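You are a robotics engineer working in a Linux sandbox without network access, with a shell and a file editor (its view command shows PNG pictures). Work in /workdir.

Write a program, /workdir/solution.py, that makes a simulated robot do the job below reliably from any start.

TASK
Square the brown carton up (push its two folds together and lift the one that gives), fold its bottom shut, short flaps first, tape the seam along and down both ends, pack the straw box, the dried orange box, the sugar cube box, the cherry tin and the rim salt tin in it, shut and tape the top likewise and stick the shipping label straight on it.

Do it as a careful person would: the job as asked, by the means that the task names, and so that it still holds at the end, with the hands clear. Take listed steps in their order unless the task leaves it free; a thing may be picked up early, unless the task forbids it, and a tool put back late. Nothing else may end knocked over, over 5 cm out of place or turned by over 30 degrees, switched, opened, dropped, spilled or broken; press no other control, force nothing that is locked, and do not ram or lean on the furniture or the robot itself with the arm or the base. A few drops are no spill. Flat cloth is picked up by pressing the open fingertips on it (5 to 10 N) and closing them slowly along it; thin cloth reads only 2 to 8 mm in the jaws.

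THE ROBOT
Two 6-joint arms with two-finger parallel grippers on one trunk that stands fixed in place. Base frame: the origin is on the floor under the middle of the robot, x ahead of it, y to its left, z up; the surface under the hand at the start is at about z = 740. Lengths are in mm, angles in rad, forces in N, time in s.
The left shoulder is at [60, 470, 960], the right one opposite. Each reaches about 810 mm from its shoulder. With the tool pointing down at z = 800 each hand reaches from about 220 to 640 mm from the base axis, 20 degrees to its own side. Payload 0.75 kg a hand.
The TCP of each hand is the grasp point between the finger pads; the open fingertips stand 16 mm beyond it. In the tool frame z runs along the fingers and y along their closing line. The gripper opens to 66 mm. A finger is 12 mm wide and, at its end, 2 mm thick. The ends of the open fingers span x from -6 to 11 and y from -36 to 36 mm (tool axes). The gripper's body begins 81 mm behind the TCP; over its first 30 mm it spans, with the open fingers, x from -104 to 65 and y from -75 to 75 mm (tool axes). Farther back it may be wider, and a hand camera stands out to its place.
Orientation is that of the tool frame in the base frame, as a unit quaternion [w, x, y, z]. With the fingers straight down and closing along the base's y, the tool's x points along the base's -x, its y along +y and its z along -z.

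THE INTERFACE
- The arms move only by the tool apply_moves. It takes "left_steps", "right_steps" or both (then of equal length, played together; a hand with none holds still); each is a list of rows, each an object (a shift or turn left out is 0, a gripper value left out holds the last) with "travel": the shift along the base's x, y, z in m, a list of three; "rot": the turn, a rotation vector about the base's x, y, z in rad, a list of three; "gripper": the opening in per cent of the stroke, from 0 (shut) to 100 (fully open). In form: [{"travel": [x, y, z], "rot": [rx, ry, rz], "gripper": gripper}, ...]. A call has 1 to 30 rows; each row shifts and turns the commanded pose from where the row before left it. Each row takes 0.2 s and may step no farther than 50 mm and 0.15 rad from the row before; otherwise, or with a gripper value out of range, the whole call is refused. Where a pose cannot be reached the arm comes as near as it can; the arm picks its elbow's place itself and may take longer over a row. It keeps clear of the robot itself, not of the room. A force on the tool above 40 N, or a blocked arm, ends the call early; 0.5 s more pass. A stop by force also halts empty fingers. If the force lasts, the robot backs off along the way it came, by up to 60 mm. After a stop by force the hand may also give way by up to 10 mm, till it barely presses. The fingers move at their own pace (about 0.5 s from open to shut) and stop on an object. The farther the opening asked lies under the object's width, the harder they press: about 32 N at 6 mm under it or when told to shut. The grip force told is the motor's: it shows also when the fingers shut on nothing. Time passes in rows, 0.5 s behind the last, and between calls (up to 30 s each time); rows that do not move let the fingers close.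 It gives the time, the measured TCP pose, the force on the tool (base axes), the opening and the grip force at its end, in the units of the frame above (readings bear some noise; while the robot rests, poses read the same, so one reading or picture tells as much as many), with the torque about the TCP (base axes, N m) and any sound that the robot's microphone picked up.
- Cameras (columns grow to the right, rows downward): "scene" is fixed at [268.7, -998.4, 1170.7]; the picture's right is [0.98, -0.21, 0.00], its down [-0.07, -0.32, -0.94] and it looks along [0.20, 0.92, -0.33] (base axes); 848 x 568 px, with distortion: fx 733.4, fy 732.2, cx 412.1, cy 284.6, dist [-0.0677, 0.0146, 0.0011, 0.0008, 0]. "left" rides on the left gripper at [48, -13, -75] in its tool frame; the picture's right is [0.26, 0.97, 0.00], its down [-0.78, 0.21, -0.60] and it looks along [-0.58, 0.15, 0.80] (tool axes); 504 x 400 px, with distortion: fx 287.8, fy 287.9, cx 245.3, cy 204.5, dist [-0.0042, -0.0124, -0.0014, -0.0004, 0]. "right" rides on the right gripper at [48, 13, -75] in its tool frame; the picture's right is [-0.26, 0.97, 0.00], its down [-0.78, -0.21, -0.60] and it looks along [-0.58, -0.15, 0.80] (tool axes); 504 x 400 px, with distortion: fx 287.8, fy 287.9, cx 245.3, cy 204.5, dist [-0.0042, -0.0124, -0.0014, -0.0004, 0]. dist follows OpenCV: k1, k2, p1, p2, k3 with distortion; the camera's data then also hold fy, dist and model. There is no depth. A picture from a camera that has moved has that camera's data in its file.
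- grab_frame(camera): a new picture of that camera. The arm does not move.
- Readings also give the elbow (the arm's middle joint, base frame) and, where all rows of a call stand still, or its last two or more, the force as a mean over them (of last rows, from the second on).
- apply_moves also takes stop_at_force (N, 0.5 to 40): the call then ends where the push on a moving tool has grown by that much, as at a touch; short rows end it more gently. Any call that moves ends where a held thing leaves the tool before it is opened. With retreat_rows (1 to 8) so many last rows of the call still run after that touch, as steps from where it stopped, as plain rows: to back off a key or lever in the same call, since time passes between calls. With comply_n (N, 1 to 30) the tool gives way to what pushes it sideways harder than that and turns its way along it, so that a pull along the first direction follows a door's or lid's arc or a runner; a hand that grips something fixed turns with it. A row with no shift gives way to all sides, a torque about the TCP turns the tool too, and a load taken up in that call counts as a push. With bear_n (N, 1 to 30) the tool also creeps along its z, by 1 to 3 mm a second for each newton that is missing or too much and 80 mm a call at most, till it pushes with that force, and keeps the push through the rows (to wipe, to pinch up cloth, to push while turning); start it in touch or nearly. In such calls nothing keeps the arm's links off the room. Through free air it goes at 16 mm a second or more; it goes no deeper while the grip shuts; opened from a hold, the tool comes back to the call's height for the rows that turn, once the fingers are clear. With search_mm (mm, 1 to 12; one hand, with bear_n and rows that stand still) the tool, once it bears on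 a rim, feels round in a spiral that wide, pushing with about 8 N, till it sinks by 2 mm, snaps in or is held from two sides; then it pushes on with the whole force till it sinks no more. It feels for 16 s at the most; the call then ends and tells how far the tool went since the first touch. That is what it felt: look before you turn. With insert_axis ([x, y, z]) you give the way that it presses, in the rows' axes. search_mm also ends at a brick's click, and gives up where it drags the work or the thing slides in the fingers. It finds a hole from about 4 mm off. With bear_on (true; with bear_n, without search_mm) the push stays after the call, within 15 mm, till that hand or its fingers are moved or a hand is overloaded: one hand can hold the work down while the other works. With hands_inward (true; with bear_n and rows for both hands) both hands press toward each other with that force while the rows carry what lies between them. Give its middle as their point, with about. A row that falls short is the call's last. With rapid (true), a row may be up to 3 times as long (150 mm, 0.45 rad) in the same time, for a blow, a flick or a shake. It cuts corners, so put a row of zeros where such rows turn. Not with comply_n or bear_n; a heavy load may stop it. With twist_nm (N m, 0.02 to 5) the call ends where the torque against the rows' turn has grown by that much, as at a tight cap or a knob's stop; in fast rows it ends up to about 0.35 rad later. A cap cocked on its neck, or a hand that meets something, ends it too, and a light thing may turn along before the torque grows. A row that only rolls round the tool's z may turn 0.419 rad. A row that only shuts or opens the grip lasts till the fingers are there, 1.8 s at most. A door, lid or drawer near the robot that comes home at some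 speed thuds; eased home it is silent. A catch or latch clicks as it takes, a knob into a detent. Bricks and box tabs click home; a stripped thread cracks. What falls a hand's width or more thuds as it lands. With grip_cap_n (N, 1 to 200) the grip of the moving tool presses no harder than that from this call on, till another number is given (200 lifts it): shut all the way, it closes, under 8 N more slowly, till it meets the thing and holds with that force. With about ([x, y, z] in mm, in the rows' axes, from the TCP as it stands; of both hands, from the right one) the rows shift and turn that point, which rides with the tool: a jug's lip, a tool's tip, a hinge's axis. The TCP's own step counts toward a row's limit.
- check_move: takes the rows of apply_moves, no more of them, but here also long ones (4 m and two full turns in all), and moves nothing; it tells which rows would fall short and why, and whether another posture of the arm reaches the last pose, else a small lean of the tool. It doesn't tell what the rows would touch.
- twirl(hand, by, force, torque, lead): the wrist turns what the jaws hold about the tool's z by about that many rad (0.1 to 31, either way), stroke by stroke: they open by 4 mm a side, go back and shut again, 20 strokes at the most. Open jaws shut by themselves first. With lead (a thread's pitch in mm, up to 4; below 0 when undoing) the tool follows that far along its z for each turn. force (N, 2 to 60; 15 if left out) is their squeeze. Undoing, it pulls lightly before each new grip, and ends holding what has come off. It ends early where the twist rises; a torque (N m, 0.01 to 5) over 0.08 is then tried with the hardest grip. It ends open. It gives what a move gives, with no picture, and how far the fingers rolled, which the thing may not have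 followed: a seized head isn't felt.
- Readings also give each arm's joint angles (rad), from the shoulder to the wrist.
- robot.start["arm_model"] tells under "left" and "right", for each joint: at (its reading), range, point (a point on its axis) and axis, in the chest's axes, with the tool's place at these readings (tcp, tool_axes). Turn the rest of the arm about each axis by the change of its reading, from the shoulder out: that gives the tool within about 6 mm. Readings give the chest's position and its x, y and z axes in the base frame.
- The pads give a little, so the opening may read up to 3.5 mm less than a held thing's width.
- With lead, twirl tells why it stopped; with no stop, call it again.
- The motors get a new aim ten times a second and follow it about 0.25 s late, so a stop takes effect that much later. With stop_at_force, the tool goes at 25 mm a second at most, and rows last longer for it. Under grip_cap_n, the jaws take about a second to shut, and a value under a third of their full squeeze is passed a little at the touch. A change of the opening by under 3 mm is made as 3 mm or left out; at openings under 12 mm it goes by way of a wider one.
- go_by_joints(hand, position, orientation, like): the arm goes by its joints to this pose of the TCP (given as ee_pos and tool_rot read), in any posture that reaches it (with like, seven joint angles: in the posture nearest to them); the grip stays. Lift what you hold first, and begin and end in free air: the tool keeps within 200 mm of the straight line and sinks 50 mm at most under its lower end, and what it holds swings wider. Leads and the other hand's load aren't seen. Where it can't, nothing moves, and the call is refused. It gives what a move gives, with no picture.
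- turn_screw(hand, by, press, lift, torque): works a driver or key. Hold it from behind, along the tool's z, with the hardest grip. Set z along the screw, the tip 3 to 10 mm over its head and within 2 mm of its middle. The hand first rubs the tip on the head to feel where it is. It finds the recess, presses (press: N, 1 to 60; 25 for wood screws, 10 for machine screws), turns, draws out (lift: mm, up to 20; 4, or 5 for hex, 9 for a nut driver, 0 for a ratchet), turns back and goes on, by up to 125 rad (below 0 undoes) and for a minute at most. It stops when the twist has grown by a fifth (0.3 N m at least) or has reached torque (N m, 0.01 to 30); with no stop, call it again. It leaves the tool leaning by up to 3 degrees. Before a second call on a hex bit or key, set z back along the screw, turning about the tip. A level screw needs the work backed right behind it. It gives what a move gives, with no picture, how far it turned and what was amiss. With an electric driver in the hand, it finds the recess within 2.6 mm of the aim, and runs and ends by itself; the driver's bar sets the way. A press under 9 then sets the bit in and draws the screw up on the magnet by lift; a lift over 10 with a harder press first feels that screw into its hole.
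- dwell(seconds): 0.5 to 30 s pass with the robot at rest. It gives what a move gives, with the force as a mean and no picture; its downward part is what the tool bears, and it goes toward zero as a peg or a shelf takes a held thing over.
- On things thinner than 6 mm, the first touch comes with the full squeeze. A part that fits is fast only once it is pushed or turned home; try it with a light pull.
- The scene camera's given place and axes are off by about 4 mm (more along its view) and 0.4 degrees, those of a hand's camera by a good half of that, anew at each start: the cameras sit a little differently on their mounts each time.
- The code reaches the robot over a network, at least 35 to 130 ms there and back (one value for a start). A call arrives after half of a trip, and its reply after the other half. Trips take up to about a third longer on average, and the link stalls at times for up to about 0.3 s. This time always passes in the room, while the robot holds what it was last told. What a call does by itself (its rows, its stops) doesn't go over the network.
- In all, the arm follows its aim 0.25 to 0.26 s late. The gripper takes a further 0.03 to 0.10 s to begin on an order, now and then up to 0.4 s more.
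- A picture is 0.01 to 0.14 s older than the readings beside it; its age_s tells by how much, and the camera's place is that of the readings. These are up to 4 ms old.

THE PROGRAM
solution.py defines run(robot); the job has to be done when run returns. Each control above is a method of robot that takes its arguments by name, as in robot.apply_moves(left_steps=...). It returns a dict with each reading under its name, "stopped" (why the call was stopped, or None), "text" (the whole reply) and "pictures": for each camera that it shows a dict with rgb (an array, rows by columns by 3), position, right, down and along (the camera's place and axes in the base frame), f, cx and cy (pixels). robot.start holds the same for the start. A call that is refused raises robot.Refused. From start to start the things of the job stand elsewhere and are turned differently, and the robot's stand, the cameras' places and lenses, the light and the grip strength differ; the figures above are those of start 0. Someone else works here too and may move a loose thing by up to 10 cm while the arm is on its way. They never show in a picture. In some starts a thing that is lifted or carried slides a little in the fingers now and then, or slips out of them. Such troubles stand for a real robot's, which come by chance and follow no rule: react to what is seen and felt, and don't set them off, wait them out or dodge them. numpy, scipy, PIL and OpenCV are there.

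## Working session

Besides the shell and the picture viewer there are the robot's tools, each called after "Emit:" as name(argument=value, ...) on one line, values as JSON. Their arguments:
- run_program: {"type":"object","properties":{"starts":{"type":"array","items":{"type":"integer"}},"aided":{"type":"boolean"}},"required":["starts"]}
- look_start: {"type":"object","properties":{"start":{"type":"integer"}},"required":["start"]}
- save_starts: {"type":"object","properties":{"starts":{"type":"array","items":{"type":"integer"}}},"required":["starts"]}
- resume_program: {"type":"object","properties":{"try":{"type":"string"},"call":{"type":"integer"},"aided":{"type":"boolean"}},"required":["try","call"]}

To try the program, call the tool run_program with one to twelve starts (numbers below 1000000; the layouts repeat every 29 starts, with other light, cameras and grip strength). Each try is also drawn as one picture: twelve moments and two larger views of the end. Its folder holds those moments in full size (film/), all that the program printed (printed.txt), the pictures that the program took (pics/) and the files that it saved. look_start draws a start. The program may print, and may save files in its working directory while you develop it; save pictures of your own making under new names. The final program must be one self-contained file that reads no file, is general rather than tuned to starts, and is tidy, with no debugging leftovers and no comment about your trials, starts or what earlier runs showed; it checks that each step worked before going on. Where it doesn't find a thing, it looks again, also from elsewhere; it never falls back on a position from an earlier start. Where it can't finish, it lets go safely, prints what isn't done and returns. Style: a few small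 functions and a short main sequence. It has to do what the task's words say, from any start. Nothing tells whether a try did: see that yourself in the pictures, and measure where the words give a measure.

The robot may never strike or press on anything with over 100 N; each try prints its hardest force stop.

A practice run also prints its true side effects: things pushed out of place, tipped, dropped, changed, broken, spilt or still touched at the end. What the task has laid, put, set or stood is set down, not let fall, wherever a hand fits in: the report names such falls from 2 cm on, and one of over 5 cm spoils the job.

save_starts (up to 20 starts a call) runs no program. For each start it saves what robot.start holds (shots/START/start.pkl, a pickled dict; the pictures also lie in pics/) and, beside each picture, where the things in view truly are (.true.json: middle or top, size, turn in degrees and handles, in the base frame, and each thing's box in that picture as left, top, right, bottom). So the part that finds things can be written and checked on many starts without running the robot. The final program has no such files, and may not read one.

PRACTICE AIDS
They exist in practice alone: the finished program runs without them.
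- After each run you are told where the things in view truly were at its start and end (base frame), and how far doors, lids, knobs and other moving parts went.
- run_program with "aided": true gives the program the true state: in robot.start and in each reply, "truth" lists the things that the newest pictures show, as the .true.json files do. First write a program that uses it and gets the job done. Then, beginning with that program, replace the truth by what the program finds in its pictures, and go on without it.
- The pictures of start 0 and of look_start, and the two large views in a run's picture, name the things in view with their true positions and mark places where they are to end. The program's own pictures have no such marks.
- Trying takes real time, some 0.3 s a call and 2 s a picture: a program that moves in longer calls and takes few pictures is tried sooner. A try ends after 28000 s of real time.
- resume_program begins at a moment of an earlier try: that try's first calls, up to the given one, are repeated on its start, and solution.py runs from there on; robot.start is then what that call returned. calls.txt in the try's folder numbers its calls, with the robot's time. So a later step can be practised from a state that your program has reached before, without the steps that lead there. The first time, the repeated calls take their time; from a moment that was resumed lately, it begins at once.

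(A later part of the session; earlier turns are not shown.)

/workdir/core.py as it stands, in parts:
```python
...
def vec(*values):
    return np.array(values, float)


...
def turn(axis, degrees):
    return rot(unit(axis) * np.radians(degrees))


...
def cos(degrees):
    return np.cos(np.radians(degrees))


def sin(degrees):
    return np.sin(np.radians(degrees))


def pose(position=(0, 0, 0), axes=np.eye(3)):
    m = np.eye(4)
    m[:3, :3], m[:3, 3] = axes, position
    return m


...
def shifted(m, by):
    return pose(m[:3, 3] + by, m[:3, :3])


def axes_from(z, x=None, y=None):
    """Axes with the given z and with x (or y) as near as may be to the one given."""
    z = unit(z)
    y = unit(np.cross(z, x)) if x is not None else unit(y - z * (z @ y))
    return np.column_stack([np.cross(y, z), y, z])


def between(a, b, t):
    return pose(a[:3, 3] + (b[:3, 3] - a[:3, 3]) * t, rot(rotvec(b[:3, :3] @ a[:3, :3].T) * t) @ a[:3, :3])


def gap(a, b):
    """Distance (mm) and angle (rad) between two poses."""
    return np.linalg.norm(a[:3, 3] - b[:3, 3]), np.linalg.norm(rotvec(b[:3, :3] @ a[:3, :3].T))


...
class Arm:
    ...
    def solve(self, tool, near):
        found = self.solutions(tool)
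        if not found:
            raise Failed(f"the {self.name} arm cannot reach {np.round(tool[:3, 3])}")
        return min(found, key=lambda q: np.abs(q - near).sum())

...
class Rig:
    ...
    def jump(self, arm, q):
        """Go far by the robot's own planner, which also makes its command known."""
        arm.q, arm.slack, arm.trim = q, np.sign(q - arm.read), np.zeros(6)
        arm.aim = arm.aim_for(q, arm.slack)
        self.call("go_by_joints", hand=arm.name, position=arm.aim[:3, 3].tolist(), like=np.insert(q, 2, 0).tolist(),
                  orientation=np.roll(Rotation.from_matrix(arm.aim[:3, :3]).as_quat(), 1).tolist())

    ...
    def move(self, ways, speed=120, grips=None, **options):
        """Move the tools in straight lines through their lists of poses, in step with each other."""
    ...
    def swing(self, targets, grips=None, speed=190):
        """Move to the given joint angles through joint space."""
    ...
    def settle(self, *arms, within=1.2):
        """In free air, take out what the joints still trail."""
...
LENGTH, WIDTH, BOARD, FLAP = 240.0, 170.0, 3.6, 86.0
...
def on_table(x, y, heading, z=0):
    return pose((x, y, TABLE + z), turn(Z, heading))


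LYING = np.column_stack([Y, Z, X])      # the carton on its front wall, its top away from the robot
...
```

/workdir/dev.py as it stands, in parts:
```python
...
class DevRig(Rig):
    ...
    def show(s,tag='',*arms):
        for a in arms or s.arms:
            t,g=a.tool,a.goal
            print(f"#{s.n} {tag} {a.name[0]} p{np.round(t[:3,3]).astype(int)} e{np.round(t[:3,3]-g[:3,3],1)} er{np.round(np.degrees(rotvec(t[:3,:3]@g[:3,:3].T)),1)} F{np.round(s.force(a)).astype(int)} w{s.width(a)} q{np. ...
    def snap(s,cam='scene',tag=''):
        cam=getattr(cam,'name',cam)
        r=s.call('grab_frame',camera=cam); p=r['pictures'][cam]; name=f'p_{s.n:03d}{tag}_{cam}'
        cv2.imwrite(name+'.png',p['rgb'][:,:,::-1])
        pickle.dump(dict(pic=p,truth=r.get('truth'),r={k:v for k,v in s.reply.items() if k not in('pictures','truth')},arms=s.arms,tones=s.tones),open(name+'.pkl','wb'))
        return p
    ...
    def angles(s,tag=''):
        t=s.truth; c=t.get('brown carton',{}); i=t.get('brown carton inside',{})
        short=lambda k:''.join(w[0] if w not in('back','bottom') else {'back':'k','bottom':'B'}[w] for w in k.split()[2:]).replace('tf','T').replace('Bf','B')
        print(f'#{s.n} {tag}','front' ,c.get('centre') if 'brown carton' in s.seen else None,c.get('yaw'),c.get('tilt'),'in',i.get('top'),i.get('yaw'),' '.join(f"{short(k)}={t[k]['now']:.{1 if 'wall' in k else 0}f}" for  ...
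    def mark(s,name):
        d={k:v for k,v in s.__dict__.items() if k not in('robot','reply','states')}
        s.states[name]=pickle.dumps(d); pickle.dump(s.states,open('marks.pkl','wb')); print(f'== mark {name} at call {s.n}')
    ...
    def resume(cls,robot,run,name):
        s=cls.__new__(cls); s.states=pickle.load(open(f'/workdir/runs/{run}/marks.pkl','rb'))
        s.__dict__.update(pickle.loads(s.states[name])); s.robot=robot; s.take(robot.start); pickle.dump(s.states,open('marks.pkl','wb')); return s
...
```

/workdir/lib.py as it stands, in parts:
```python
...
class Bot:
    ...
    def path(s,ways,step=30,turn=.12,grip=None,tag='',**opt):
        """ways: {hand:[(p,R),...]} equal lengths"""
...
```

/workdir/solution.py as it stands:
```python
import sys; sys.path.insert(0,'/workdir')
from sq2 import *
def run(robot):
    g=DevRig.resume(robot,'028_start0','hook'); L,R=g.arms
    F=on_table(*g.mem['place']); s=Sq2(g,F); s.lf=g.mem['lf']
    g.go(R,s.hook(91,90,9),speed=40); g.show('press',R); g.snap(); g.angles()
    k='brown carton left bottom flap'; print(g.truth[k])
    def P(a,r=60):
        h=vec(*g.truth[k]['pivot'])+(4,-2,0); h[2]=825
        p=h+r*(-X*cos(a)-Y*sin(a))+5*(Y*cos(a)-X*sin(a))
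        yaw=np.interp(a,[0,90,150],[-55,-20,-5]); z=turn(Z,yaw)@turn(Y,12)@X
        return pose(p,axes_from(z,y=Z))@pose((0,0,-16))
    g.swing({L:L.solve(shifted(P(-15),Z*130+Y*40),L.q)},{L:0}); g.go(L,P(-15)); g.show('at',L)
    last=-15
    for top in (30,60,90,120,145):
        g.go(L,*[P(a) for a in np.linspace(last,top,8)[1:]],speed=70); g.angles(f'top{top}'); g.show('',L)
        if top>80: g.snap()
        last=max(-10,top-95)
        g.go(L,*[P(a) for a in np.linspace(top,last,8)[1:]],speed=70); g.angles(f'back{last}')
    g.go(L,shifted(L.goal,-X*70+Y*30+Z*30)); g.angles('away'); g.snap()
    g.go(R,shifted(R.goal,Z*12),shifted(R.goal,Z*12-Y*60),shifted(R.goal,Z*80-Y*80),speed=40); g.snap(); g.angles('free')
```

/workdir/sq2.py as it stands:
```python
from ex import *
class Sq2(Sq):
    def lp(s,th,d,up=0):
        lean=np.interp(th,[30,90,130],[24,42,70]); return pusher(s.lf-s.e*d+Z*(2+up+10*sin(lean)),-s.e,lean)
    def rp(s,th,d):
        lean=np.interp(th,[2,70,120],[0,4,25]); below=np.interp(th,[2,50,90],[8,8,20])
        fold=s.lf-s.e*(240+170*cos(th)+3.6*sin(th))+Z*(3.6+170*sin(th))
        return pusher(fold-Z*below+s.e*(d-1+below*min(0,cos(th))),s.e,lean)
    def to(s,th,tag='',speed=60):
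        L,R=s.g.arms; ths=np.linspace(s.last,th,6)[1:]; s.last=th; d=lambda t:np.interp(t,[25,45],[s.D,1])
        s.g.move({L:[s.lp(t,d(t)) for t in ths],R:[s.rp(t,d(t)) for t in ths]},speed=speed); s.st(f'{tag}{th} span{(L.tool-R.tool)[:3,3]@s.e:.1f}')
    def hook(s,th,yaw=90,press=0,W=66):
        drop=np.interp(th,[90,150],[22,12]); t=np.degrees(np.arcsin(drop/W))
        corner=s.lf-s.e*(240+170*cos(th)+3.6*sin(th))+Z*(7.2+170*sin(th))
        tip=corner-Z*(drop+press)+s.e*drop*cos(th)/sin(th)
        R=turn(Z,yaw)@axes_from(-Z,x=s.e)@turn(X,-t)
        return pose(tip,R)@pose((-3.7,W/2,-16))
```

Emit:
resume_program(try="028_start0", call=64, aided=true)

```text
start 0: the program ran to its end; ended at 177 s after 21 calls; force stops 0; side effects: none; picture: runs/030_start0/film.png
truly, at the start (base frame, mm): brown carton middle [475.0, 35.0, 742.0], turned -90.0 degrees; straw box middle [310.0, 156.0, 753.0], turned -89.0 degrees; brown carton inside top [430.0, 35.0, 828.0], turned -90.0 degrees; dried orange box middle [402.0, 339.0, 757.0], turned -90.0 degrees; sugar cube box middle [507.0, 465.0, 755.0], turned -127.0 degrees; cherry tin middle [587.0, 300.0, 760.0], turned 159.0 degrees; rim salt tin middle [646.0, 207.0, 754.0], turned -94.0 degrees; shipping label middle [565.0, -505.0, 815.0], turned -90.0 degrees; brown carton left bottom flap middle [385.0, 70.0, 749.0], turned to 0.0 degrees (shut 90.0, open 0.0); brown carton left wall middle [475.0, 70.0, 749.0], turned to 2.0 degrees (shut 90.0, open 0.0); brown carton front bottom flap middle [381.0, 35.0, 742.0], turned to 0.0 degrees (shut 90.0, open 0.0); brown carton back bottom flap middle [381.0, -135.0, 752.0], turned to 0.0 degrees (shut 90.0, open 0.0); brown carton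 right bottom flap middle [385.0, -170.0, 745.0], turned to -0.0 degrees (shut 90.0, open 0.0); brown carton left top flap middle [565.0, 70.0, 749.0], turned to 0.0 degrees (shut 90.0, open 0.0); brown carton back wall middle [475.0, -135.0, 752.0], turned to 178.0 degrees (shut 90.0, open 0.0); brown carton front top flap middle [569.0, 35.0, 742.0], turned to 0.0 degrees (shut 90.0, open 0.0)
truly, at the end (base frame, mm): brown carton middle [490.0, -16.0, 742.0], turned -89.0 degrees; straw box middle [310.0, 156.0, 753.0], turned -89.0 degrees; dried orange box middle [402.0, 339.0, 757.0], turned -90.0 degrees; sugar cube box middle [507.0, 465.0, 755.0], turned -127.0 degrees; cherry tin middle [587.0, 300.0, 760.0], turned 159.0 degrees; rim salt tin middle [646.0, 207.0, 754.0], turned -94.0 degrees; shipping label middle [565.0, -505.0, 815.0], turned -90.0 degrees; brown carton back wall middle [493.0, -154.0, 845.0], turned to 144.0 degrees (shut 90.0, open 0.0); brown carton left bottom flap middle [399.0, 34.0, 795.0], turned to 0.0 degrees (shut 90.0, open 0.0); brown carton back bottom flap middle [399.0, -156.0, 845.0], turned to 0.0 degrees (shut 90.0, open 0.0); brown carton right wall middle [494.0, -206.0, 792.0], turned to 36.0 degrees (shut 90.0, open 0.0); brown carton back top flap middle [587.0, -152.0, 845.0], turned to 0.0 degrees (shut 90.0, open 0.0); brown carton right bottom flap middle [404.0, -208.0, 792.0], turned to -0.0 degrees (shut 90.0, open 0.0); brown carton front bottom flap middle [396.0, -18.0, 742.0], turned to 0.5 degrees (shut 90.0, open 0.0); brown carton right top flap middle [584.0, -204.0, 792.0], turned to -0.0 degrees (shut 90.0, open 0.0); red tape gun middle [514.0, -363.0, 769.0], turned 5.0 degrees
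truly, parts that move: brown carton left bottom flap turns from 90 (shut) to 0 (open) degrees: 0 at the start, 0 to 0 on the way, 0 at the end; brown carton left wall turns from 90 (shut) to 0 (open) degrees: 2 at the start, 2 to 96 on the way, 92.8 at the end; brown carton front bottom flap turns from 90 (shut) to 0 (open) degrees: 0 at the start, 0 to 0.6 on the way, 0.5 at the end; brown carton back bottom flap turns from 90 (shut) to 0 (open) degrees: 0 at the start, 0 to 0 on the way, 0 at the end; brown carton right bottom flap turns from 90 (shut) to 0 (open) degrees: -0 at the start, -0 to -0 on the way, -0 at the end; brown carton left top flap turns from 90 (shut) to 0 (open) degrees: 0 at the start, 0 to 0 on the way, 0 at the end; brown carton back wall turns from 90 (shut) to 0 (open) degrees: 178 at the start, 84 to 178 on the way, 144 at the end; brown carton front top flap turns from 90 (shut) to 0 (open) degrees: 0 at the start, 0 to 0.3 on the way, 0.3 at the end
 5  7] w0.0 q[0.9 0.6 2.2 3.1 1.  1.6]
  #69 >> ['left hand out of reach, approached as far as the arm can: row 3 (row 3: joint 4 at its end (1 is at the shoulder); short by 9.0 mm and 0.035 rad)']
#69 top30 front [488.0, -96.0, 742.0] -85.0 0 in [443.0, -100.0, 828.0] -85.0 lw=92.4 rw=92.4
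#69  l p[367  50 828] e[-1.  42.  -0.3] er[  2.9   2.3 -13.1] F[-4  6  6] w0.0 q[0.9 0.7 2.2 3.1 1.  1.6]
#70 back-10 front [488.0, -96.0, 742.0] -85.0 0 in [443.0, -100.0, 828.0] -85.0 lw=92.4 rw=92.4
  #71 >> ['left hand out of reach, approached as far as the arm can: row 8 (row 8: joint 4 at its end (1 is at the shoulder); short by 5.0 mm and 0.035 rad)']
#71 top60 front [488.0, -96.0, 742.0] -85.0 0 in [443.0, -100.0, 828.0] -85.0 lw=92.5 rw=92.5
#71  l p[369  50 829] e[-17.6  67.9   0.2] er[  2.3   2.5 -25. ] F[-3  5  4] w0.0 q[0.9 0.7 2.1 3.  1.  1.6]
#72 back-10 front [488.0, -96.0, 742.0] -85.0 0 in [443.0, -100.0, 828.0] -85.0 lw=92.6 rw=92.6
  #73 >> ['left hand out of reach, approached as far as the arm can: row 15 (row 15: joint 4 at its end (1 is at the shoulder); short by 5.0 mm and 0.035 rad)']
#73 top90 front [488.0, -96.0, 742.0] -85.0 0 in [444.0, -100.0, 828.0] -85.0 lw=92.6 rw=92.6
#73  l p[371  49 829] e[-43.8  80.8   0.3] er[  1.8   2.9 -36.1] F[-4  6  4] w0.0 q[0.9 0.7 2.1 3.1 1.  1.6]
#75 back-5 front [488.0, -96.0, 742.0] -85.0 0 in [444.0, -100.0, 828.0] -85.0 lw=92.7 rw=92.7
  #76 >> ['left hand out of reach, approached as far as the arm can: row 18 (row 18: joint 4 at its end (1 is at the shoulder); short by 6.0 mm and 0.035 rad)']
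#76 top120 front [488.0, -96.0, 742.0] -85.0 0 in [444.0, -100.0, 828.0] -85.0 lw=92.7 rw=92.7
#76  l p[379  50 828] e[-66.   78.3  -0.1] er[  1.5   3.3 -42.9] F[-5  5  5] w0.0 q[0.9 0.7 2.1 3.1 1.  1.6]
#78 back25 front [488.0, -96.0, 742.0] -85.0 0 in [444.0, -100.0, 828.0] -85.0 lw=92.8 rw=92.8
  #79 >> ['left hand out of reach, approached as far as the arm can: row 17 (row 17: joint 4 at its end (1 is at the shoulder); short by 6.0 mm and 0.052 rad)']
#79 top145 front [488.0, -96.0, 742.0] -85.0 0 in [444.0, -100.0, 828.0] -85.0 lw=92.8 rw=92.8
#79  l p[388  55 828] e[-78.2  67.9  -0.5] er[  1.2   3.8 -47.9] F[-5  6  5] w0.0 q[0.9 0.7 2.1 3.1 1.  1.6]
#81 back50 front [488.0, -96.0, 742.0] -85.0 0 in [444.0, -100.0, 828.0] -85.0 lw=92.8 rw=92.8
#82 away front [488.0, -96.0, 742.0] -85.0 0 in [444.0, -100.0, 828.0] -85.0 rw=92.8
#85 free front [490.0, -16.0, 742.0] -89.0 0 in [445.0, -17.0, 828.0] -89.0 rw=36.0
```

```bash
cd /workdir
sed -i 's/g.swing({L:L.solve(shifted(P(-15),Z\*130+Y\*40),L.q)},{L:0});/q=[q for q in L.solutions(shifted(P(-15),Z*130+Y*40)) if q[4]<0][0]; g.jump(L,q); g.grip(L,0);/' solution.py; grep -n jump solution.py
```

```text
13:    q=[q for q in L.solutions(shifted(P(-15),Z*130+Y*40)) if q[4]<0][0]; g.jump(L,q); g.grip(L,0); g.go(L,P(-15)); g.show('at',L)
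```

Emit:
resume_program(try="028_start0", call=64, aided=true)

```text
start 0: the program crashed; ended at 168 s after 15 calls; force stops 0; side effects: kit carton right is still touched; kit carton back is still touched; picture: runs/031_start0/film.png
truly, at the start (base frame, mm): brown carton middle [475.0, 35.0, 742.0], turned -90.0 degrees; straw box middle [310.0, 156.0, 753.0], turned -89.0 degrees; brown carton inside top [430.0, 35.0, 828.0], turned -90.0 degrees; dried orange box middle [402.0, 339.0, 757.0], turned -90.0 degrees; sugar cube box middle [507.0, 465.0, 755.0], turned -127.0 degrees; cherry tin middle [587.0, 300.0, 760.0], turned 159.0 degrees; rim salt tin middle [646.0, 207.0, 754.0], turned -94.0 degrees; shipping label middle [565.0, -505.0, 815.0], turned -90.0 degrees; brown carton left bottom flap middle [385.0, 70.0, 749.0], turned to 0.0 degrees (shut 90.0, open 0.0); brown carton left wall middle [475.0, 70.0, 749.0], turned to 2.0 degrees (shut 90.0, open 0.0); brown carton front bottom flap middle [381.0, 35.0, 742.0], turned to 0.0 degrees (shut 90.0, open 0.0); brown carton back bottom flap middle [381.0, -135.0, 752.0], turned to 0.0 degrees (shut 90.0, open 0.0); brown carton right bottom flap middle [385.0, -170.0, 745.0], turned to -0.0 degrees (shut 90.0, open 0.0); brown carton left top flap middle [565.0, 70.0, 749.0], turned to 0.0 degrees (shut 90.0, open 0.0); brown carton back wall middle [475.0, -135.0, 752.0], turned to 178.0 degrees (shut 90.0, open 0.0); brown carton front top flap middle [569.0, 35.0, 742.0], turned to 0.0 degrees (shut 90.0, open 0.0)
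truly, at the end (base frame, mm): brown carton middle [550.0, -120.0, 743.0], turned -112.0 degrees; straw box middle [310.0, 156.0, 753.0], turned -89.0 degrees; sugar cube box middle [507.0, 465.0, 755.0], turned -127.0 degrees; shipping label middle [565.0, -505.0, 815.0], turned -90.0 degrees; brown carton left bottom flap middle [510.0, 4.0, 829.0], turned to 38.9 degrees (shut 90.0, open 0.0); brown carton right wall middle [503.0, -227.0, 830.0], turned to 93.1 degrees (shut 90.0, open 0.0); brown carton back wall middle [548.0, -109.0, 917.0], turned to 86.9 degrees (shut 90.0, open 0.0); brown carton right bottom flap middle [420.0, -194.0, 827.0], turned to -0.0 degrees (shut 90.0, open 0.0); brown carton back bottom flap middle [461.0, -74.0, 915.0], turned to -1.3 degrees (shut 90.0, open 0.0); brown carton front bottom flap middle [463.0, -85.0, 742.0], turned to 2.0 degrees (shut 90.0, open 0.0); brown carton right top flap middle [586.0, -261.0, 833.0], turned to -0.0 degrees (shut 90.0, open 0.0); brown carton left wall middle [594.0, -1.0, 830.0], turned to 93.1 degrees (shut 90.0, open 0.0); brown carton back top flap middle [635.0, -144.0, 920.0], turned to 0.0 degrees (shut 90.0, open 0.0); red tape gun middle [514.0, -363.0, 769.0], turned 5.0 degrees; brown carton left top flap middle [678.0, -35.0, 833.0], turned to 0.0 degrees (shut 90.0, open 0.0); label feeder middle [591.0, -505.0, 777.0], turned -90.0 degrees
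truly, parts that move: brown carton left bottom flap turns from 90 (shut) to 0 (open) degrees: 0 at the start, 0 to 75.8 on the way, 38.9 at the end; brown carton left wall turns from 90 (shut) to 0 (open) degrees: 2 at the start, 2 to 93.1 on the way, 93.1 at the end; brown carton front bottom flap turns from 90 (shut) to 0 (open) degrees: 0 at the start, 0 to 2 on the way, 2 at the end; brown carton back bottom flap turns from 90 (shut) to 0 (open) degrees: 0 at the start, -1.3 to 1.7 on the way, -1.3 at the end; brown carton right bottom flap turns from 90 (shut) to 0 (open) degrees: -0 at the start, -0 to -0 on the way, -0 at the end; brown carton left top flap turns from 90 (shut) to 0 (open) degrees: 0 at the start, 0 to 0 on the way, 0 at the end; brown carton back wall turns from 90 (shut) to 0 (open) degrees: 178 at the start, 86.9 to 178 on the way, 86.9 at the end; brown carton front top flap turns from 90 (shut) to 0 (open) degrees: 0 at the start, 0 to 0.3 on the way, 0.3 at the end
0, 'shut_open': [90.0, 0.0]}
#69 at l p[368  54 830] e[ 0.  -1.   1.3] er[-0.1 -0.5  0.3] F[-3  4  6] w0.0 q[ 0.9  0.7  2.2 -0.  -1.  -1.6]
#70 top30 front [488.0, -96.0, 742.0] -85.0 0 in [443.0, -100.0, 828.0] -85.0 lB=24 lw=92.3 rw=92.3
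#70  l p[369   8 830] e[0.8 0.2 1.3] er[-0.1 -0.3  0.1] F[-5 11  7] w0.0 q[ 1.1  0.7  2.   0.4 -0.9 -1.7]
#71 back-10 front [488.0, -96.0, 742.0] -85.0 0 in [443.0, -100.0, 828.0] -85.0 lB=8 lw=92.4 rw=92.4
#72 top60 front [488.0, -96.0, 742.0] -85.0 0 in [443.0, -100.0, 828.0] -85.0 lB=53 lw=92.4 rw=92.4
#72  l p[388 -18 830] e[ 0.3 -0.   1.4] er[-0.2 -0.3  0.3] F[-4 11  7] w0.0 q[ 1.2  0.8  1.8  0.8 -0.9 -2. ]
#73 back-10 front [488.0, -96.0, 742.0] -85.0 0 in [443.0, -100.0, 828.0] -85.0 lB=24 lw=92.4 rw=92.4
#74 top90 front [501.0, -96.0, 742.0] -87.0 0 in [443.0, -100.0, 828.0] -85.0 kB=2 lB=64 lw=88.2 rw=88.2
#74  l p[410 -32 827] e[-5.5 -0.8 -1.5] er[-0.   0.2 -0.3] F[-7 13  5] w0.0 q[ 1.2  0.9  1.5  1.1 -0.9 -2.2]
#76 back-5 front [505.0, -98.0, 743.0] -90.0 1 in [443.0, -100.0, 828.0] -85.0 kB=1 fB=1 lB=32 lw=91.4 rw=91.4
#77 top120 front [530.0, -108.0, 742.0] -101.0 1 in [443.0, -100.0, 828.0] -85.0 kB=2 lB=76 lw=91.6 rw=91.6
#77  l p[466 -31 831] e[-4.7 -4.3  2.2] er[ 0.  -0.3 -0.7] F[-8 10  6] w0.0 q[ 1.1  1.   1.3  1.2 -0.9 -2.4]
#79 back25 front [550.0, -120.0, 743.0] -112.0 2 in [443.0, -100.0, 828.0] -85.0 kB=-1 fB=2 lB=39 lw=93.1 rw=93.1
Traceback (most recent call last):
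  File "solution.py", line 16, in run
    g.go(L,*[P(a) for a in np.linspace(last,top,8)[1:]],speed=70); g.angles(f'top{top}'); g.show('',L)
    ~~~~^^^^^^^^^^^^^^^^^^^^^^^^^^^^^^^^^^^^^^^^^^^^^^^^^^^^^^^^^
  File "/workdir/core.py", line 261, in go
    return self.move({arm: poses}, grips=None if grip is None else {arm: grip}, **options)
           ~~~~~~~~~^^^^^^^^^^^^^^^^^^^^^^^^^^^^^^^^^^^^^^^^^^^^^^^^^^^^^^^^^^^^^^^^^^^^^^
  File "/workdir/core.py", line 257, in move
    tracks[arm].append(arm.solve(between(start, end, (i + 1) / count), tracks[arm][-1]))
                       ~~~~~~~~~^^^^^^^^^^^^^^^^^^^^^^^^^^^^^^^^^^^^^^^^^^^^^^^^^^^^^^^
  File "/workdir/core.py", line 142, in solve
    raise Failed(f"the {self.name} arm cannot reach {np.round(tool[:3, 3])}")
core.Failed: the left arm cannot reach [556. -40. 828.]
```

```bash
cd /workdir
cat > steps.py <<'E'
from core import *


# ---------------------------------------------------------------- squaring the carton and standing it up

def pusher(contact, push, lean, up=Z):
    """The open fingers side by side, their tips at contact, leaning from -up towards push."""
    axes = axes_from(push * sin(lean) - up * cos(lean), x=push * cos(lean) + up * sin(lean))
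    return pose(contact, axes) @ pose((-np.interp(lean, (80, 100), (8.6, -1.2)), 0, -16))


def on_end_wall(carton, square, side, across, lean, press=0, height=0):
    """The fingers on a short wall, along the carton's height."""
    along, out = vec(-cos(square), sin(square), 0), side * vec(sin(square), cos(square), 0)
    return carton @ pusher(side * X * LENGTH / 2 + along * across + out * (BOARD - press) + Z * height, -out, lean, along)


def lying(fold, square):
    """The carton on its front wall, with its left fold at the origin of fold."""
    return fold @ pose((0, -LENGTH / 2 - WIDTH / 2 * cos(square), BOARD + WIDTH / 2 * sin(square)), LYING)


def opening_hands(fold, square, press):
    """Where the left and the right hand push while the folds stand at this angle."""
    lean = np.interp(square, (30, 95), (24, 47))
    climb = np.interp(square, (25, 45), (0, 25))
    left = pusher(vec(0, -press - max(0, climb * cos(square) - BOARD * sin(square)), max(6, 6 + climb * sin(square))), -Y, lean)
    lean, below = np.interp(square, (30, 70, 95), (0, 45, 50)), np.interp(square, (70, 95), (8, 85))
    corner = vec(0, -LENGTH - WIDTH * cos(square) - BOARD * sin(square), BOARD + WIDTH * sin(square))
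    under = below * cos(square) / sin(square) * np.interp(square, (45, 70), (0, 1))
    return fold @ left, fold @ pusher(corner + vec(0, press - 1 + under, -below), Y, lean)


def both(rig, pairs, **options):
    return rig.move(dict(zip(rig.arms, zip(*pairs))), **options)


def square_up(rig, flat):
    fold = flat @ pose(Y * 205)
    wide = opening_hands(fold, 2, -7)
    rig.swing({arm: arm.solve(shifted(tool, Z * 120), arm.q) for arm, tool in zip(rig.arms, wide)})
    both(rig, [[shifted(tool, Z * 15) for tool in wide]])
    rig.settle(*rig.arms)
    both(rig, [wide], speed=50)
    both(rig, [opening_hands(fold, *stage) for stage in ((2, 8), (6, 25), (10, 25))], speed=25)
    both(rig, [opening_hands(fold, square, 25) for square in (15, 20, 25)], speed=40)
    both(rig, [opening_hands(fold, square, np.interp(square, (25, 45, 70, 95), (25, 3, 2, 5)))
               for square in range(30, 96, 5)], speed=60)
    return lying(fold, 95)
E
cat > solution.py <<'E'
import sys; sys.path.insert(0,'/workdir')
from dev import *
from steps import *
def run(robot):
    g=DevRig.resume(robot,'012_start0','survey'); L,R=g.arms
    F=on_table(*g.mem['place']); C0=square_up(g,F); g.angles('sq'); g.show(); g.snap()
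    g.mem['C0']=C0; g.mark('square')
    hands=lambda C,ll,lr,press=5:(on_end_wall(C,95,1,-60,ll,press),on_end_wall(C,95,-1,0,lr,press))
    print([gap(a.goal,t) for a,t in zip(g.arms,hands(C0,42,55))])
    C1=F@pose((0,0,200),LYING)
    both(g,[hands(shifted(C0,Z*40),45,55)],speed=50); g.angles('lift'); g.show()
    both(g,[hands(between(shifted(C0,Z*40),C1,t),45+45*t,55+35*t) for t in (.25,.5,.75,1)],speed=80); g.angles('up'); g.show(); g.snap()
    C2=F@pose((0,0,200),turn(Y,90)@LYING)
    both(g,[hands(between(C1,C2,t),90,90) for t in np.linspace(0,1,10)[1:]],speed=100); g.angles('turned'); g.show(); g.snap()
    C3=shifted(C2,-Z*66)
    both(g,[hands(C3,90,90)],speed=50); g.angles('down'); g.show(); g.snap(); g.mem['C3']=C3; g.mark('stood')
    both(g,[hands(C3,90,90,-45)],speed=40); g.angles('free'); g.snap()
    both(g,[hands(shifted(C3,Z*150),90,90,-60)]); g.snap(); g.angles(); g.mark('free')
E
```

```text
(no output)
```

Emit:
resume_program(try="012_start0", call=44, aided=true)

```text
start 0: the program ran to its end; ended at 134 s after 22 calls; force stops 0; side effects: none; picture: runs/032_start0/film.png
truly, at the start (base frame, mm): brown carton middle [475.0, 35.0, 742.0], turned -90.0 degrees; straw box middle [310.0, 156.0, 753.0], turned -89.0 degrees; brown carton inside top [430.0, 35.0, 828.0], turned -90.0 degrees; dried orange box middle [402.0, 339.0, 757.0], turned -90.0 degrees; sugar cube box middle [507.0, 465.0, 755.0], turned -127.0 degrees; cherry tin middle [587.0, 300.0, 760.0], turned 159.0 degrees; rim salt tin middle [646.0, 207.0, 754.0], turned -94.0 degrees; shipping label middle [565.0, -505.0, 815.0], turned -90.0 degrees; brown carton left bottom flap middle [385.0, 70.0, 749.0], turned to 0.0 degrees (shut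 90.0, open 0.0); brown carton left wall middle [475.0, 70.0, 749.0], turned to 2.0 degrees (shut 90.0, open 0.0); brown carton front bottom flap middle [381.0, 35.0, 742.0], turned to 0.0 degrees (shut 90.0, open 0.0); brown carton back bottom flap middle [381.0, -135.0, 752.0], turned to 0.0 degrees (shut 90.0, open 0.0); brown carton right bottom flap middle [385.0, -170.0, 745.0], turned to -0.0 degrees (shut 90.0, open 0.0); brown carton left top flap middle [565.0, 70.0, 749.0], turned to 0.0 degrees (shut 90.0, open 0.0); brown carton back wall middle [475.0, -135.0, 752.0], turned to 178.0 degrees (shut 90.0, open 0.0); brown carton front top flap middle [569.0, 35.0, 742.0], turned to 0.0 degrees (shut 90.0, open 0.0)
truly, at the end (base frame, mm): straw box middle [310.0, 156.0, 753.0], turned -89.0 degrees; brown carton inside top [489.0, 3.0, 828.0], turned -69.0 degrees; dried orange box middle [402.0, 339.0, 757.0], turned -90.0 degrees; sugar cube box middle [507.0, 465.0, 755.0], turned -127.0 degrees; cherry tin middle [587.0, 300.0, 760.0], turned 159.0 degrees; rim salt tin middle [646.0, 207.0, 754.0], turned -94.0 degrees; shipping label middle [565.0, -505.0, 815.0], turned -90.0 degrees; brown carton back bottom flap middle [503.0, -169.0, 786.0], turned to -0.0 degrees (shut 90.0, open 0.0); brown carton right bottom flap middle [520.0, -202.0, 763.0], turned to 0.8 degrees (shut 90.0, open 0.0); brown carton left bottom flap middle [432.0, 22.0, 766.0], turned to 0.4 degrees (shut 90.0, open 0.0); red tape gun middle [514.0, -363.0, 769.0], turned 5.0 degrees; brown carton back wall middle [590.0, -134.0, 786.0], turned to 166.2 degrees (shut 90.0, open 0.0); brown carton left wall middle [516.0, 54.0, 766.0], turned to 13.8 degrees (shut 90.0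, open 0.0); brown carton right wall middle [604.0, -170.0, 762.0], turned to 13.8 degrees (shut 90.0, open 0.0); brown carton front bottom flap middle [443.0, -15.0, 742.0], turned to 0.2 degrees (shut 90.0, open 0.0); brown carton left top flap middle [600.0, 87.0, 766.0], turned to 0.3 degrees (shut 90.0, open 0.0)
truly, parts that move: brown carton left bottom flap turns from 90 (shut) to 0 (open) degrees: 0 at the start, 0 to 0.4 on the way, 0.4 at the end; brown carton left wall turns from 90 (shut) to 0 (open) degrees: 2 at the start, 2 to 57.9 on the way, 13.8 at the end; brown carton front bottom flap turns from 90 (shut) to 0 (open) degrees: 0 at the start, 0 to 0.2 on the way, 0.2 at the end; brown carton back bottom flap turns from 90 (shut) to 0 (open) degrees: 0 at the start, 0 to 0 on the way, -0 at the end; brown carton right bottom flap turns from 90 (shut) to 0 (open) degrees: -0 at the start, -0 to 0.8 on the way, 0.8 at the end; brown carton left top flap turns from 90 (shut) to 0 (open) degrees: 0 at the start, -0.2 to 0.3 on the way, 0.3 at the end; brown carton back wall turns from 90 (shut) to 0 (open) degrees: 178 at the start, 122.2 to 178 on the way, 166.2 at the end; brown carton front top flap turns from 90 (shut) to 0 (open) degrees: 0 at the start, 0 to 0.6 on the way, 0.5 at the end
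#54 sq front None -90.0 0 in [438.0, 53.0, 849.0] -90.0 lw=57.8 rw=57.8
#54  l p[485 189 765] e[  5.3  23.  -10.2] er[1.8 0.2 1. ] F[-4 19  1] w65.9 q[0.3 0.8 1.7 1.2 0.8 1. ]
#54  r p[ 497 -126  825] e[ 17.7 -29.2  -6.2] er[-2.1 -1.3 -1.7] F[ -8 -24   4] w65.9 q[0.4 0.7 1.6 1.2 0.8 1.2]
== mark square at call 55
[(np.float64(6.216624026568476), np.float64(2.92772939900804e-16)), (np.float64(1.0291766515241025), np.float64(1.828891744850996e-16))]
#56 lift front None -90.0 0 in [440.0, 59.0, 890.0] -91.0 lw=56.7 rw=56.7
#56  l p[487 192 802] e[  7.1  20.1 -10.8] er[1.6 0.1 1.2] F[ 9 14 -9] w65.9 q[0.3 0.7 1.7 1.2 0.9 1. ]
#56  r p[ 496 -122  865] e[ 17.5 -26.4  -7. ] er[-1.6 -0.2 -2.8] F[ -1 -20  -4] w65.9 q[0.4 0.6 1.5 1.1 0.9 1.3]
#57 up front None -90.0 0 in [440.0, 59.0, 890.0] -91.0 lw=19.1 rw=19.1
#57  l p[479  77 877] e[-0.1  0.2  1.3] er[-0.1 -0.2  0. ] F[-7  3  4] w65.9 q[0.4 0.9 1.5 2.  1.4 0.6]
#57  r p[ 480 -188  938] e[ 0.9 -0.9  0.2] er[0.  0.2 0. ] F[2 1 2] w65.9 q[0.2 0.6 1.8 1.7 1.4 0.7]
  #59 >> ['heard: thud']
#59 turned front [530.0, 19.0, 742.0] -69.0 0 in [489.0, 3.0, 828.0] -69.0 lw=13.8 rw=13.8
#59  l p[413  76 940] e[-1.5 -1.  -0.3] er[ 0.1 -0.2  0.1] F[ 6 -3 -7] w65.9 q[0.5 0.6 1.9 2.1 1.3 2.1]
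#59  r p[ 477 -187  942] e[ 0.5 -0.4  2. ] er[ 0.1 -0.2 -0.1] F[-10  -2   4] w65.9 q[0.2 0.7 1.7 1.7 1.5 2.3]
#61 down front None -69.0 0 in [489.0, 3.0, 828.0] -69.0 lw=13.8 rw=13.8
#61  l p[414  75 878] e[-0.9 -2.5  3.7] er[-0.  -0.1 -0.3] F[-6  2  5] w65.9 q[0.5 0.8 1.9 2.1 1.3 2. ]
#61  r p[ 477 -188  875] e[ 0.4 -1.3  1.2] er[ 0.3 -0.4 -0. ] F[-8 -1  5] w65.9 q[0.2 0.8 1.7 1.7 1.5 2.2]
== mark stood at call 62
#63 free front None -69.0 0 in [489.0, 3.0, 828.0] -69.0 lw=13.8 rw=13.8
#66  front None -69.0 0 in [489.0, 3.0, 828.0] -69.0 lw=13.8 rw=13.8
== mark free at call 66
```

```bash
cd /workdir; python - <<'E'
s=open('steps.py').read()
s=s.replace('def opening_hands(fold, square, press):','def opening_hands(fold, square, press, below=10):')
s=s.replace('lean, below = np.interp(square, (30, 70, 95), (0, 45, 50)), np.interp(square, (70, 95), (8, 85))','lean, below = np.interp(square, (45, 95), (0, 50)), np.interp(square, (25, 70), (8, below))')
s=s.replace('''    both(rig, [opening_hands(fold, square, np.interp(square, (25, 45, 70, 95), (25, 3, 2, 5)))
               for square in range(30, 96, 5)], speed=60)
''','''    for a,b in ((30,46),(50,71),(75,96)):
      both(rig, [opening_hands(fold, square, np.interp(square, (25, 45), (25, 2)), 16) for square in range(a,b, 5)], speed=60); rig.angles(); rig.show()
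    both(rig, [opening_hands(fold, 95, 5, 85)], speed=60)
''')
open('steps.py','w').write(s)
E
```

```text
(no output)
```

Emit:
resume_program(try="012_start0", call=44, aided=true)

```text
start 0: the program ran to its end; ended at 137 s after 24 calls; force stops 0; side effects: none; picture: runs/033_start0/film.png
truly, at the start (base frame, mm): brown carton middle [475.0, 35.0, 742.0], turned -90.0 degrees; straw box middle [310.0, 156.0, 753.0], turned -89.0 degrees; brown carton inside top [430.0, 35.0, 828.0], turned -90.0 degrees; dried orange box middle [402.0, 339.0, 757.0], turned -90.0 degrees; sugar cube box middle [507.0, 465.0, 755.0], turned -127.0 degrees; cherry tin middle [587.0, 300.0, 760.0], turned 159.0 degrees; rim salt tin middle [646.0, 207.0, 754.0], turned -94.0 degrees; shipping label middle [565.0, -505.0, 815.0], turned -90.0 degrees; brown carton left bottom flap middle [385.0, 70.0, 749.0], turned to 0.0 degrees (shut 90.0, open 0.0); brown carton left wall middle [475.0, 70.0, 749.0], turned to 2.0 degrees (shut 90.0, open 0.0); brown carton front bottom flap middle [381.0, 35.0, 742.0], turned to 0.0 degrees (shut 90.0, open 0.0); brown carton back bottom flap middle [381.0, -135.0, 752.0], turned to 0.0 degrees (shut 90.0, open 0.0); brown carton right bottom flap middle [385.0, -170.0, 745.0], turned to -0.0 degrees (shut 90.0, open 0.0); brown carton left top flap middle [565.0, 70.0, 749.0], turned to 0.0 degrees (shut 90.0, open 0.0); brown carton back wall middle [475.0, -135.0, 752.0], turned to 178.0 degrees (shut 90.0, open 0.0); brown carton front top flap middle [569.0, 35.0, 742.0], turned to 0.0 degrees (shut 90.0, open 0.0)
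truly, at the end (base frame, mm): straw box middle [310.0, 156.0, 753.0], turned -89.0 degrees; brown carton inside top [515.0, 27.0, 828.0], turned -83.0 degrees; dried orange box middle [402.0, 339.0, 757.0], turned -90.0 degrees; sugar cube box middle [507.0, 465.0, 755.0], turned -127.0 degrees; cherry tin middle [587.0, 300.0, 760.0], turned 159.0 degrees; rim salt tin middle [646.0, 207.0, 754.0], turned -94.0 degrees; shipping label middle [565.0, -505.0, 815.0], turned -90.0 degrees; brown carton back bottom flap middle [487.0, -147.0, 760.0], turned to -0.1 degrees (shut 90.0, open 0.0); brown carton right bottom flap middle [495.0, -182.0, 749.0], turned to 0.6 degrees (shut 90.0, open 0.0); red tape gun middle [514.0, -363.0, 769.0], turned 5.0 degrees; brown carton left bottom flap middle [466.0, 57.0, 753.0], turned to 0.1 degrees (shut 90.0, open 0.0); brown carton back wall middle [580.0, -136.0, 760.0], turned to 175.1 degrees (shut 90.0, open 0.0); brown carton right wall middle [584.0, -171.0, 749.0], turned to 4.9 degrees (shut 90.0, open 0.0); brown carton front bottom flap middle [466.0, 21.0, 742.0], turned to 0.3 degrees (shut 90.0, open 0.0); brown carton left wall middle [555.0, 68.0, 753.0], turned to 4.9 degrees (shut 90.0, open 0.0); brown carton right top flap middle [673.0, -160.0, 749.0], turned to 0.5 degrees (shut 90.0, open 0.0)
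truly, parts that move: brown carton left bottom flap turns from 90 (shut) to 0 (open) degrees: 0 at the start, 0 to 0.2 on the way, 0.1 at the end; brown carton left wall turns from 90 (shut) to 0 (open) degrees: 2 at the start, 2 to 78.1 on the way, 4.9 at the end; brown carton front bottom flap turns from 90 (shut) to 0 (open) degrees: 0 at the start, 0 to 0.4 on the way, 0.3 at the end; brown carton back bottom flap turns from 90 (shut) to 0 (open) degrees: 0 at the start, -0.1 to 0.1 on the way, -0.1 at the end; brown carton right bottom flap turns from 90 (shut) to 0 (open) degrees: -0 at the start, -0 to 1.2 on the way, 0.6 at the end; brown carton left top flap turns from 90 (shut) to 0 (open) degrees: 0 at the start, -0.8 to 0 on the way, -0.8 at the end; brown carton back wall turns from 90 (shut) to 0 (open) degrees: 178 at the start, 101.9 to 178 on the way, 175.1 at the end; brown carton front top flap turns from 90 (shut) to 0 (open) degrees: 0 at the start, -1.8 to 0.4 on the way, -1.8 at the end
27  873] e[ 5.4 -9.9  4.5] er[-1.2 -0.9  0.3] F[-1 -7 -2] w65.9 q[0.5 0.6 1.4 0.  1.2 2.1]
#54  front None -90.0 0 in [429.0, 20.0, 840.0] -90.0 lw=78.1 rw=78.1
#54  l p[478 165 774] e[-1.2  2.3 -2.9] er[0.3 0.5 0.4] F[ 8 -3 -7] w65.9 q[0.4 0.7 1.6 1.  0.8 1.3]
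#54  r p[ 481 -158  905] e[ 2.5 -2.3  7.1] er[ 0.4 -1.1 -0.2] F[10  3  2] w65.9 q[0.5 0.5 1.5 0.5 1.  1.8]
#55  front None -90.0 0 in [435.0, 90.0, 881.0] -89.0 lw=35.3 rw=35.3
#55  l p[482 187 763] e[  2.6  18.5 -12.4] er[1.9 0.6 0.9] F[ 0 13 -2] w65.9 q[0.3 0.8 1.7 1.2 0.8 1. ]
#55  r p[ 493 -111  904] e[ 13.8 -17.6   3.4] er[-0.6 -1.8 -1.3] F[  3 -14   8] w65.9 q[0.4 0.6 1.5 1.1 0.9 1.4]
#56 sq front None -90.0 0 in [438.0, 56.0, 846.0] -90.0 lw=56.5 rw=56.5
#56  l p[485 190 763] e[  5.7  24.2 -12.9] er[1.8 0.5 1.3] F[-10  23   2] w65.9 q[0.3 0.8 1.7 1.2 0.8 1. ]
#56  r p[ 495 -124  825] e[ 15.9 -27.   -6.6] er[-1.9 -1.8 -1. ] F[  4 -19   4] w65.9 q[0.4 0.7 1.6 1.2 0.8 1.2]
== mark square at call 57
[(np.float64(6.216624026568514), np.float64(2.647090319719166e-16)), (np.float64(1.029176651524019), np.float64(1.2221985225978357e-16))]
#58 lift front None -90.0 0 in [438.0, 56.0, 888.0] -90.0 lw=56.8 rw=56.8
#58  l p[485 191 802] e[  4.8  19.6 -10.6] er[1.7 0.4 1. ] F[ 9 14 -9] w65.9 q[0.3 0.7 1.7 1.2 0.9 1. ]
#58  r p[ 497 -124  864] e[ 18.5 -27.8  -7.4] er[-1.6 -1.4 -1.7] F[ -1 -19  -5] w65.9 q[0.4 0.6 1.5 1.1 0.9 1.3]
#59 up front None -90.0 0 in [437.0, 7.0, 994.0] -89.0 fT=-2 lw=9.4 rT=1 rw=9.4
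#59  l p[513 117 871] e[33.4 39.9 -4. ] er[0.3 0.6 5.8] F[-8 27  2] w65.9 q[0.3 0.9 1.5 2.  1.4 0.6]
#59  r p[ 496 -209  943] e[ 17.3 -22.5   5.7] er[ 0.6 -0.7 -4. ] F[  3 -16   6] w65.9 q[0.1 0.6 1.8 1.7 1.4 0.7]
#61 turned front None -90.0 0 in [553.0, 43.0, 919.0] -86.0 lw=19.7 rw=19.7
#61  l p[414  76 939] e[-0.9 -1.2 -1.4] er[-0.   0.   0.1] F[ 7 -2 -7] w65.9 q[0.5 0.6 1.9 2.1 1.3 2.1]
#61  r p[ 477 -187  942] e[ 0.2 -0.5  1.7] er[ 0.  -0.3  0. ] F[-9 -2  3] w65.9 q[0.2 0.7 1.7 1.7 1.5 2.3]
#63 down front [556.0, 46.0, 790.0] -86.0 20 in [543.0, 40.0, 887.0] -86.0 lw=19.1 rw=19.1
#63  l p[413  75 876] e[-1.2 -2.4  2.3] er[-0.4 -0.3 -0.3] F[-5  2  6] w65.9 q[0.5 0.8 1.9 2.1 1.3 2. ]
#63  r p[ 475 -187  875] e[-0.9 -0.6  1.2] er[ 0.3 -0.2  0.2] F[-9  0  4] w65.9 q[0.2 0.8 1.7 1.7 1.5 2.2]
== mark stood at call 64
#65 free front [559.0, 37.0, 766.0] -86.0 11 in [531.0, 36.0, 860.0] -86.0 lw=21.4 rB=1 rw=21.4
#68  front None -86.0 11 in [515.0, 27.0, 828.0] -83.0 lw=4.9 rw=4.9
== mark free at call 68
```

```bash
cd /workdir; python - <<'E'
s=open('steps.py').read()
a=s.index('def opening_hands'); b=s.index('def both'); c=s.index('    for a,b in')
s=s[:a]+'''def opening_hands(fold, square, press):
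    """Where the left and the right hand push while the folds stand at this angle."""
    lean, climb = np.interp(square, (30, HELD), (24, 52)), np.interp(square, (25, 45), (0, 25))
    inward = press + climb * cos(square) - min(climb, BOARD) * sin(square)
    left = pusher(vec(0, -inward, 6 + climb * sin(square)), -Y, lean)
    lean, below = np.interp(square, (25, 60, 90, HELD), (0, -12, -12, -4)), np.interp(square, (25, 70), (8, 18))
    corner = vec(0, -LENGTH - WIDTH * cos(square) - BOARD * sin(square), BOARD + WIDTH * sin(square))
    return fold @ left, fold @ pusher(corner + Y * press, Y, lean) @ pose((-0.2 * below, 0, below))


'''+s[b:c]+'''    for a,b in ((30,46),(50,71),(75,91),(95,106)):
      both(rig, [opening_hands(fold, square, np.interp(square, (25, 45), (25, 3))) for square in range(a,b, 5)], speed=60); rig.angles(); rig.show()
    carton = lying(fold, HELD)
    rig.go(rig.right, *(on_end_wall(carton, HELD, -1, 65, lean, 3) for lean in (15, 30, 45, 60))); rig.angles()
    rig.go(rig.right, on_end_wall(carton, HELD, -1, 0, 60, 5), speed=60)
    return carton
'''
s=s.replace('\n\n# ------','\nHELD = 105\n\n# ------',1)
open('steps.py','w').write(s)
s=open('solution.py').read().replace(',95,',',HELD,').replace('-60,ll','-55,ll').replace('C0,42,55','C0,37,60').replace('45,55)]','40,60)]').replace('45+45*t,55+35*t','40+50*t,60+30*t')
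open('solution.py','w').write(s)
E
```

```text
(no output)
```

Emit:
resume_program(try="012_start0", call=44, aided=true)

```text
start 0: the program crashed; ended at 110 s after 9 calls; force stops 0; side effects: kit carton left is still touched; kit carton right is still touched; picture: runs/034_start0/film.png
truly, at the start (base frame, mm): brown carton middle [475.0, 35.0, 742.0], turned -90.0 degrees; straw box middle [310.0, 156.0, 753.0], turned -89.0 degrees; brown carton inside top [430.0, 35.0, 828.0], turned -90.0 degrees; dried orange box middle [402.0, 339.0, 757.0], turned -90.0 degrees; sugar cube box middle [507.0, 465.0, 755.0], turned -127.0 degrees; cherry tin middle [587.0, 300.0, 760.0], turned 159.0 degrees; rim salt tin middle [646.0, 207.0, 754.0], turned -94.0 degrees; shipping label middle [565.0, -505.0, 815.0], turned -90.0 degrees; brown carton left bottom flap middle [385.0, 70.0, 749.0], turned to 0.0 degrees (shut 90.0, open 0.0); brown carton left wall middle [475.0, 70.0, 749.0], turned to 2.0 degrees (shut 90.0, open 0.0); brown carton front bottom flap middle [381.0, 35.0, 742.0], turned to 0.0 degrees (shut 90.0, open 0.0); brown carton back bottom flap middle [381.0, -135.0, 752.0], turned to 0.0 degrees (shut 90.0, open 0.0); brown carton right bottom flap middle [385.0, -170.0, 745.0], turned to -0.0 degrees (shut 90.0, open 0.0); brown carton left top flap middle [565.0, 70.0, 749.0], turned to 0.0 degrees (shut 90.0, open 0.0); brown carton back wall middle [475.0, -135.0, 752.0], turned to 178.0 degrees (shut 90.0, open 0.0); brown carton front top flap middle [569.0, 35.0, 742.0], turned to 0.0 degrees (shut 90.0, open 0.0)
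truly, at the end (base frame, mm): brown carton middle [475.0, 29.0, 752.0], turned -89.0 degrees; straw box middle [310.0, 156.0, 753.0], turned -89.0 degrees; dried orange box middle [402.0, 339.0, 757.0], turned -90.0 degrees; sugar cube box middle [507.0, 465.0, 755.0], turned -127.0 degrees; cherry tin middle [587.0, 300.0, 760.0], turned 159.0 degrees; rim salt tin middle [646.0, 207.0, 754.0], turned -94.0 degrees; shipping label middle [565.0, -505.0, 815.0], turned -90.0 degrees; brown carton left wall middle [473.0, 119.0, 844.0], turned to 73.3 degrees (shut 90.0, open 0.0); brown carton right wall middle [478.0, -124.0, 822.0], turned to 73.3 degrees (shut 90.0, open 0.0); brown carton left top flap middle [563.0, 121.0, 844.0], turned to 0.0 degrees (shut 90.0, open 0.0); brown carton left bottom flap middle [383.0, 117.0, 844.0], turned to 0.0 degrees (shut 90.0, open 0.0); brown carton back wall middle [476.0, -34.0, 914.0], turned to 106.7 degrees (shut 90.0, open 0.0); brown carton right top flap middle [568.0, -122.0, 822.0], turned to -0.0 degrees (shut 90.0, open 0.0); brown carton right bottom flap middle [388.0, -125.0, 822.0], turned to -0.0 degrees (shut 90.0, open 0.0); brown carton back top flap middle [570.0, -32.0, 914.0], turned to 0.0 degrees (shut 90.0, open 0.0); brown carton back bottom flap middle [382.0, -36.0, 914.0], turned to 0.0 degrees (shut 90.0, open 0.0)
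truly, parts that move: brown carton left bottom flap turns from 90 (shut) to 0 (open) degrees: 0 at the start, 0 to 0 on the way, 0 at the end; brown carton left wall turns from 90 (shut) to 0 (open) degrees: 2 at the start, 2 to 73.3 on the way, 73.3 at the end; brown carton front bottom flap turns from 90 (shut) to 0 (open) degrees: 0 at the start, 0 to 0 on the way, 0 at the end; brown carton back bottom flap turns from 90 (shut) to 0 (open) degrees: 0 at the start, 0 to 0 on the way, 0 at the end; brown carton right bottom flap turns from 90 (shut) to 0 (open) degrees: -0 at the start, -0 to -0 on the way, -0 at the end; brown carton left top flap turns from 90 (shut) to 0 (open) degrees: 0 at the start, 0 to 0 on the way, 0 at the end; brown carton back wall turns from 90 (shut) to 0 (open) degrees: 178 at the start, 106.7 to 178 on the way, 106.7 at the end; brown carton front top flap turns from 90 (shut) to 0 (open) degrees: 0 at the start, 0 to 0.2 on the way, 0.2 at the end
#52  front None -90.0 0 in [432.0, 21.0, 834.0] -90.0 lw=47.2 rw=47.2
#52  l p[482 160 766] e[ 2.5  9.2 -7.1] er[0.7 0.3 0.6] F[10  0 -8] w65.9 q[0.5 0.8 1.5 0.7 0.8 1.5]
#52  r p[ 483 -227  874] e[ 4.5 -9.5  5. ] er[-0.3 -0.6  0.4] F[-10 -13   2] w65.9 q[ 0.5  0.6  1.3 -0.1  1.3  2.1]
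#53  front None -90.0 0 in [430.0, 21.0, 838.0] -89.0 lw=73.3 rw=73.3
#53  l p[479 165 772] e[-1.1  3.4 -4.5] er[0.1 0.6 0.8] F[ 9 -2 -7] w65.9 q[0.4 0.7 1.6 1.  0.8 1.2]
#53  r p[ 484 -165  912] e[ 5.1 -7.6  7.9] er[-0.3 -0.8  0.2] F[-11 -14   4] w65.9 q[ 0.7  0.7  0.9 -0.1  1.6  2.2]
Traceback (most recent call last):
  File "solution.py", line 6, in run
    F=on_table(*g.mem['place']); C0=square_up(g,F); g.angles('sq'); g.show(); g.snap()
                                    ~~~~~~~~~^^^^^
  File "/workdir/steps.py", line 48, in square_up
    both(rig, [opening_hands(fold, square, np.interp(square, (25, 45), (25, 3))) for square in range(a,b, 5)], speed=60); rig.angles(); rig.show()
    ~~~~^^^^^^^^^^^^^^^^^^^^^^^^^^^^^^^^^^^^^^^^^^^^^^^^^^^^^^^^^^^^^^^^^^^^^^^^^^^^^^^^^^^^^^^^^^^^^^^^^^^^^^^^^^^^^^^^
  File "/workdir/steps.py", line 35, in both
    return rig.move(dict(zip(rig.arms, zip(*pairs))), **options)
           ~~~~~~~~^^^^^^^^^^^^^^^^^^^^^^^^^^^^^^^^^^^^^^^^^^^^^
  File "/workdir/core.py", line 257, in move
    tracks[arm].append(arm.solve(between(start, end, (i + 1) / count), tracks[arm][-1]))
                       ~~~~~~~~~^^^^^^^^^^^^^^^^^^^^^^^^^^^^^^^^^^^^^^^^^^^^^^^^^^^^^^^
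  File "/workdir/core.py", line 142, in solve
    raise Failed(f"the {self.name} arm cannot reach {np.round(tool[:3, 3])}")
core.Failed: the right arm cannot reach [ 479. -100.  914.]
```

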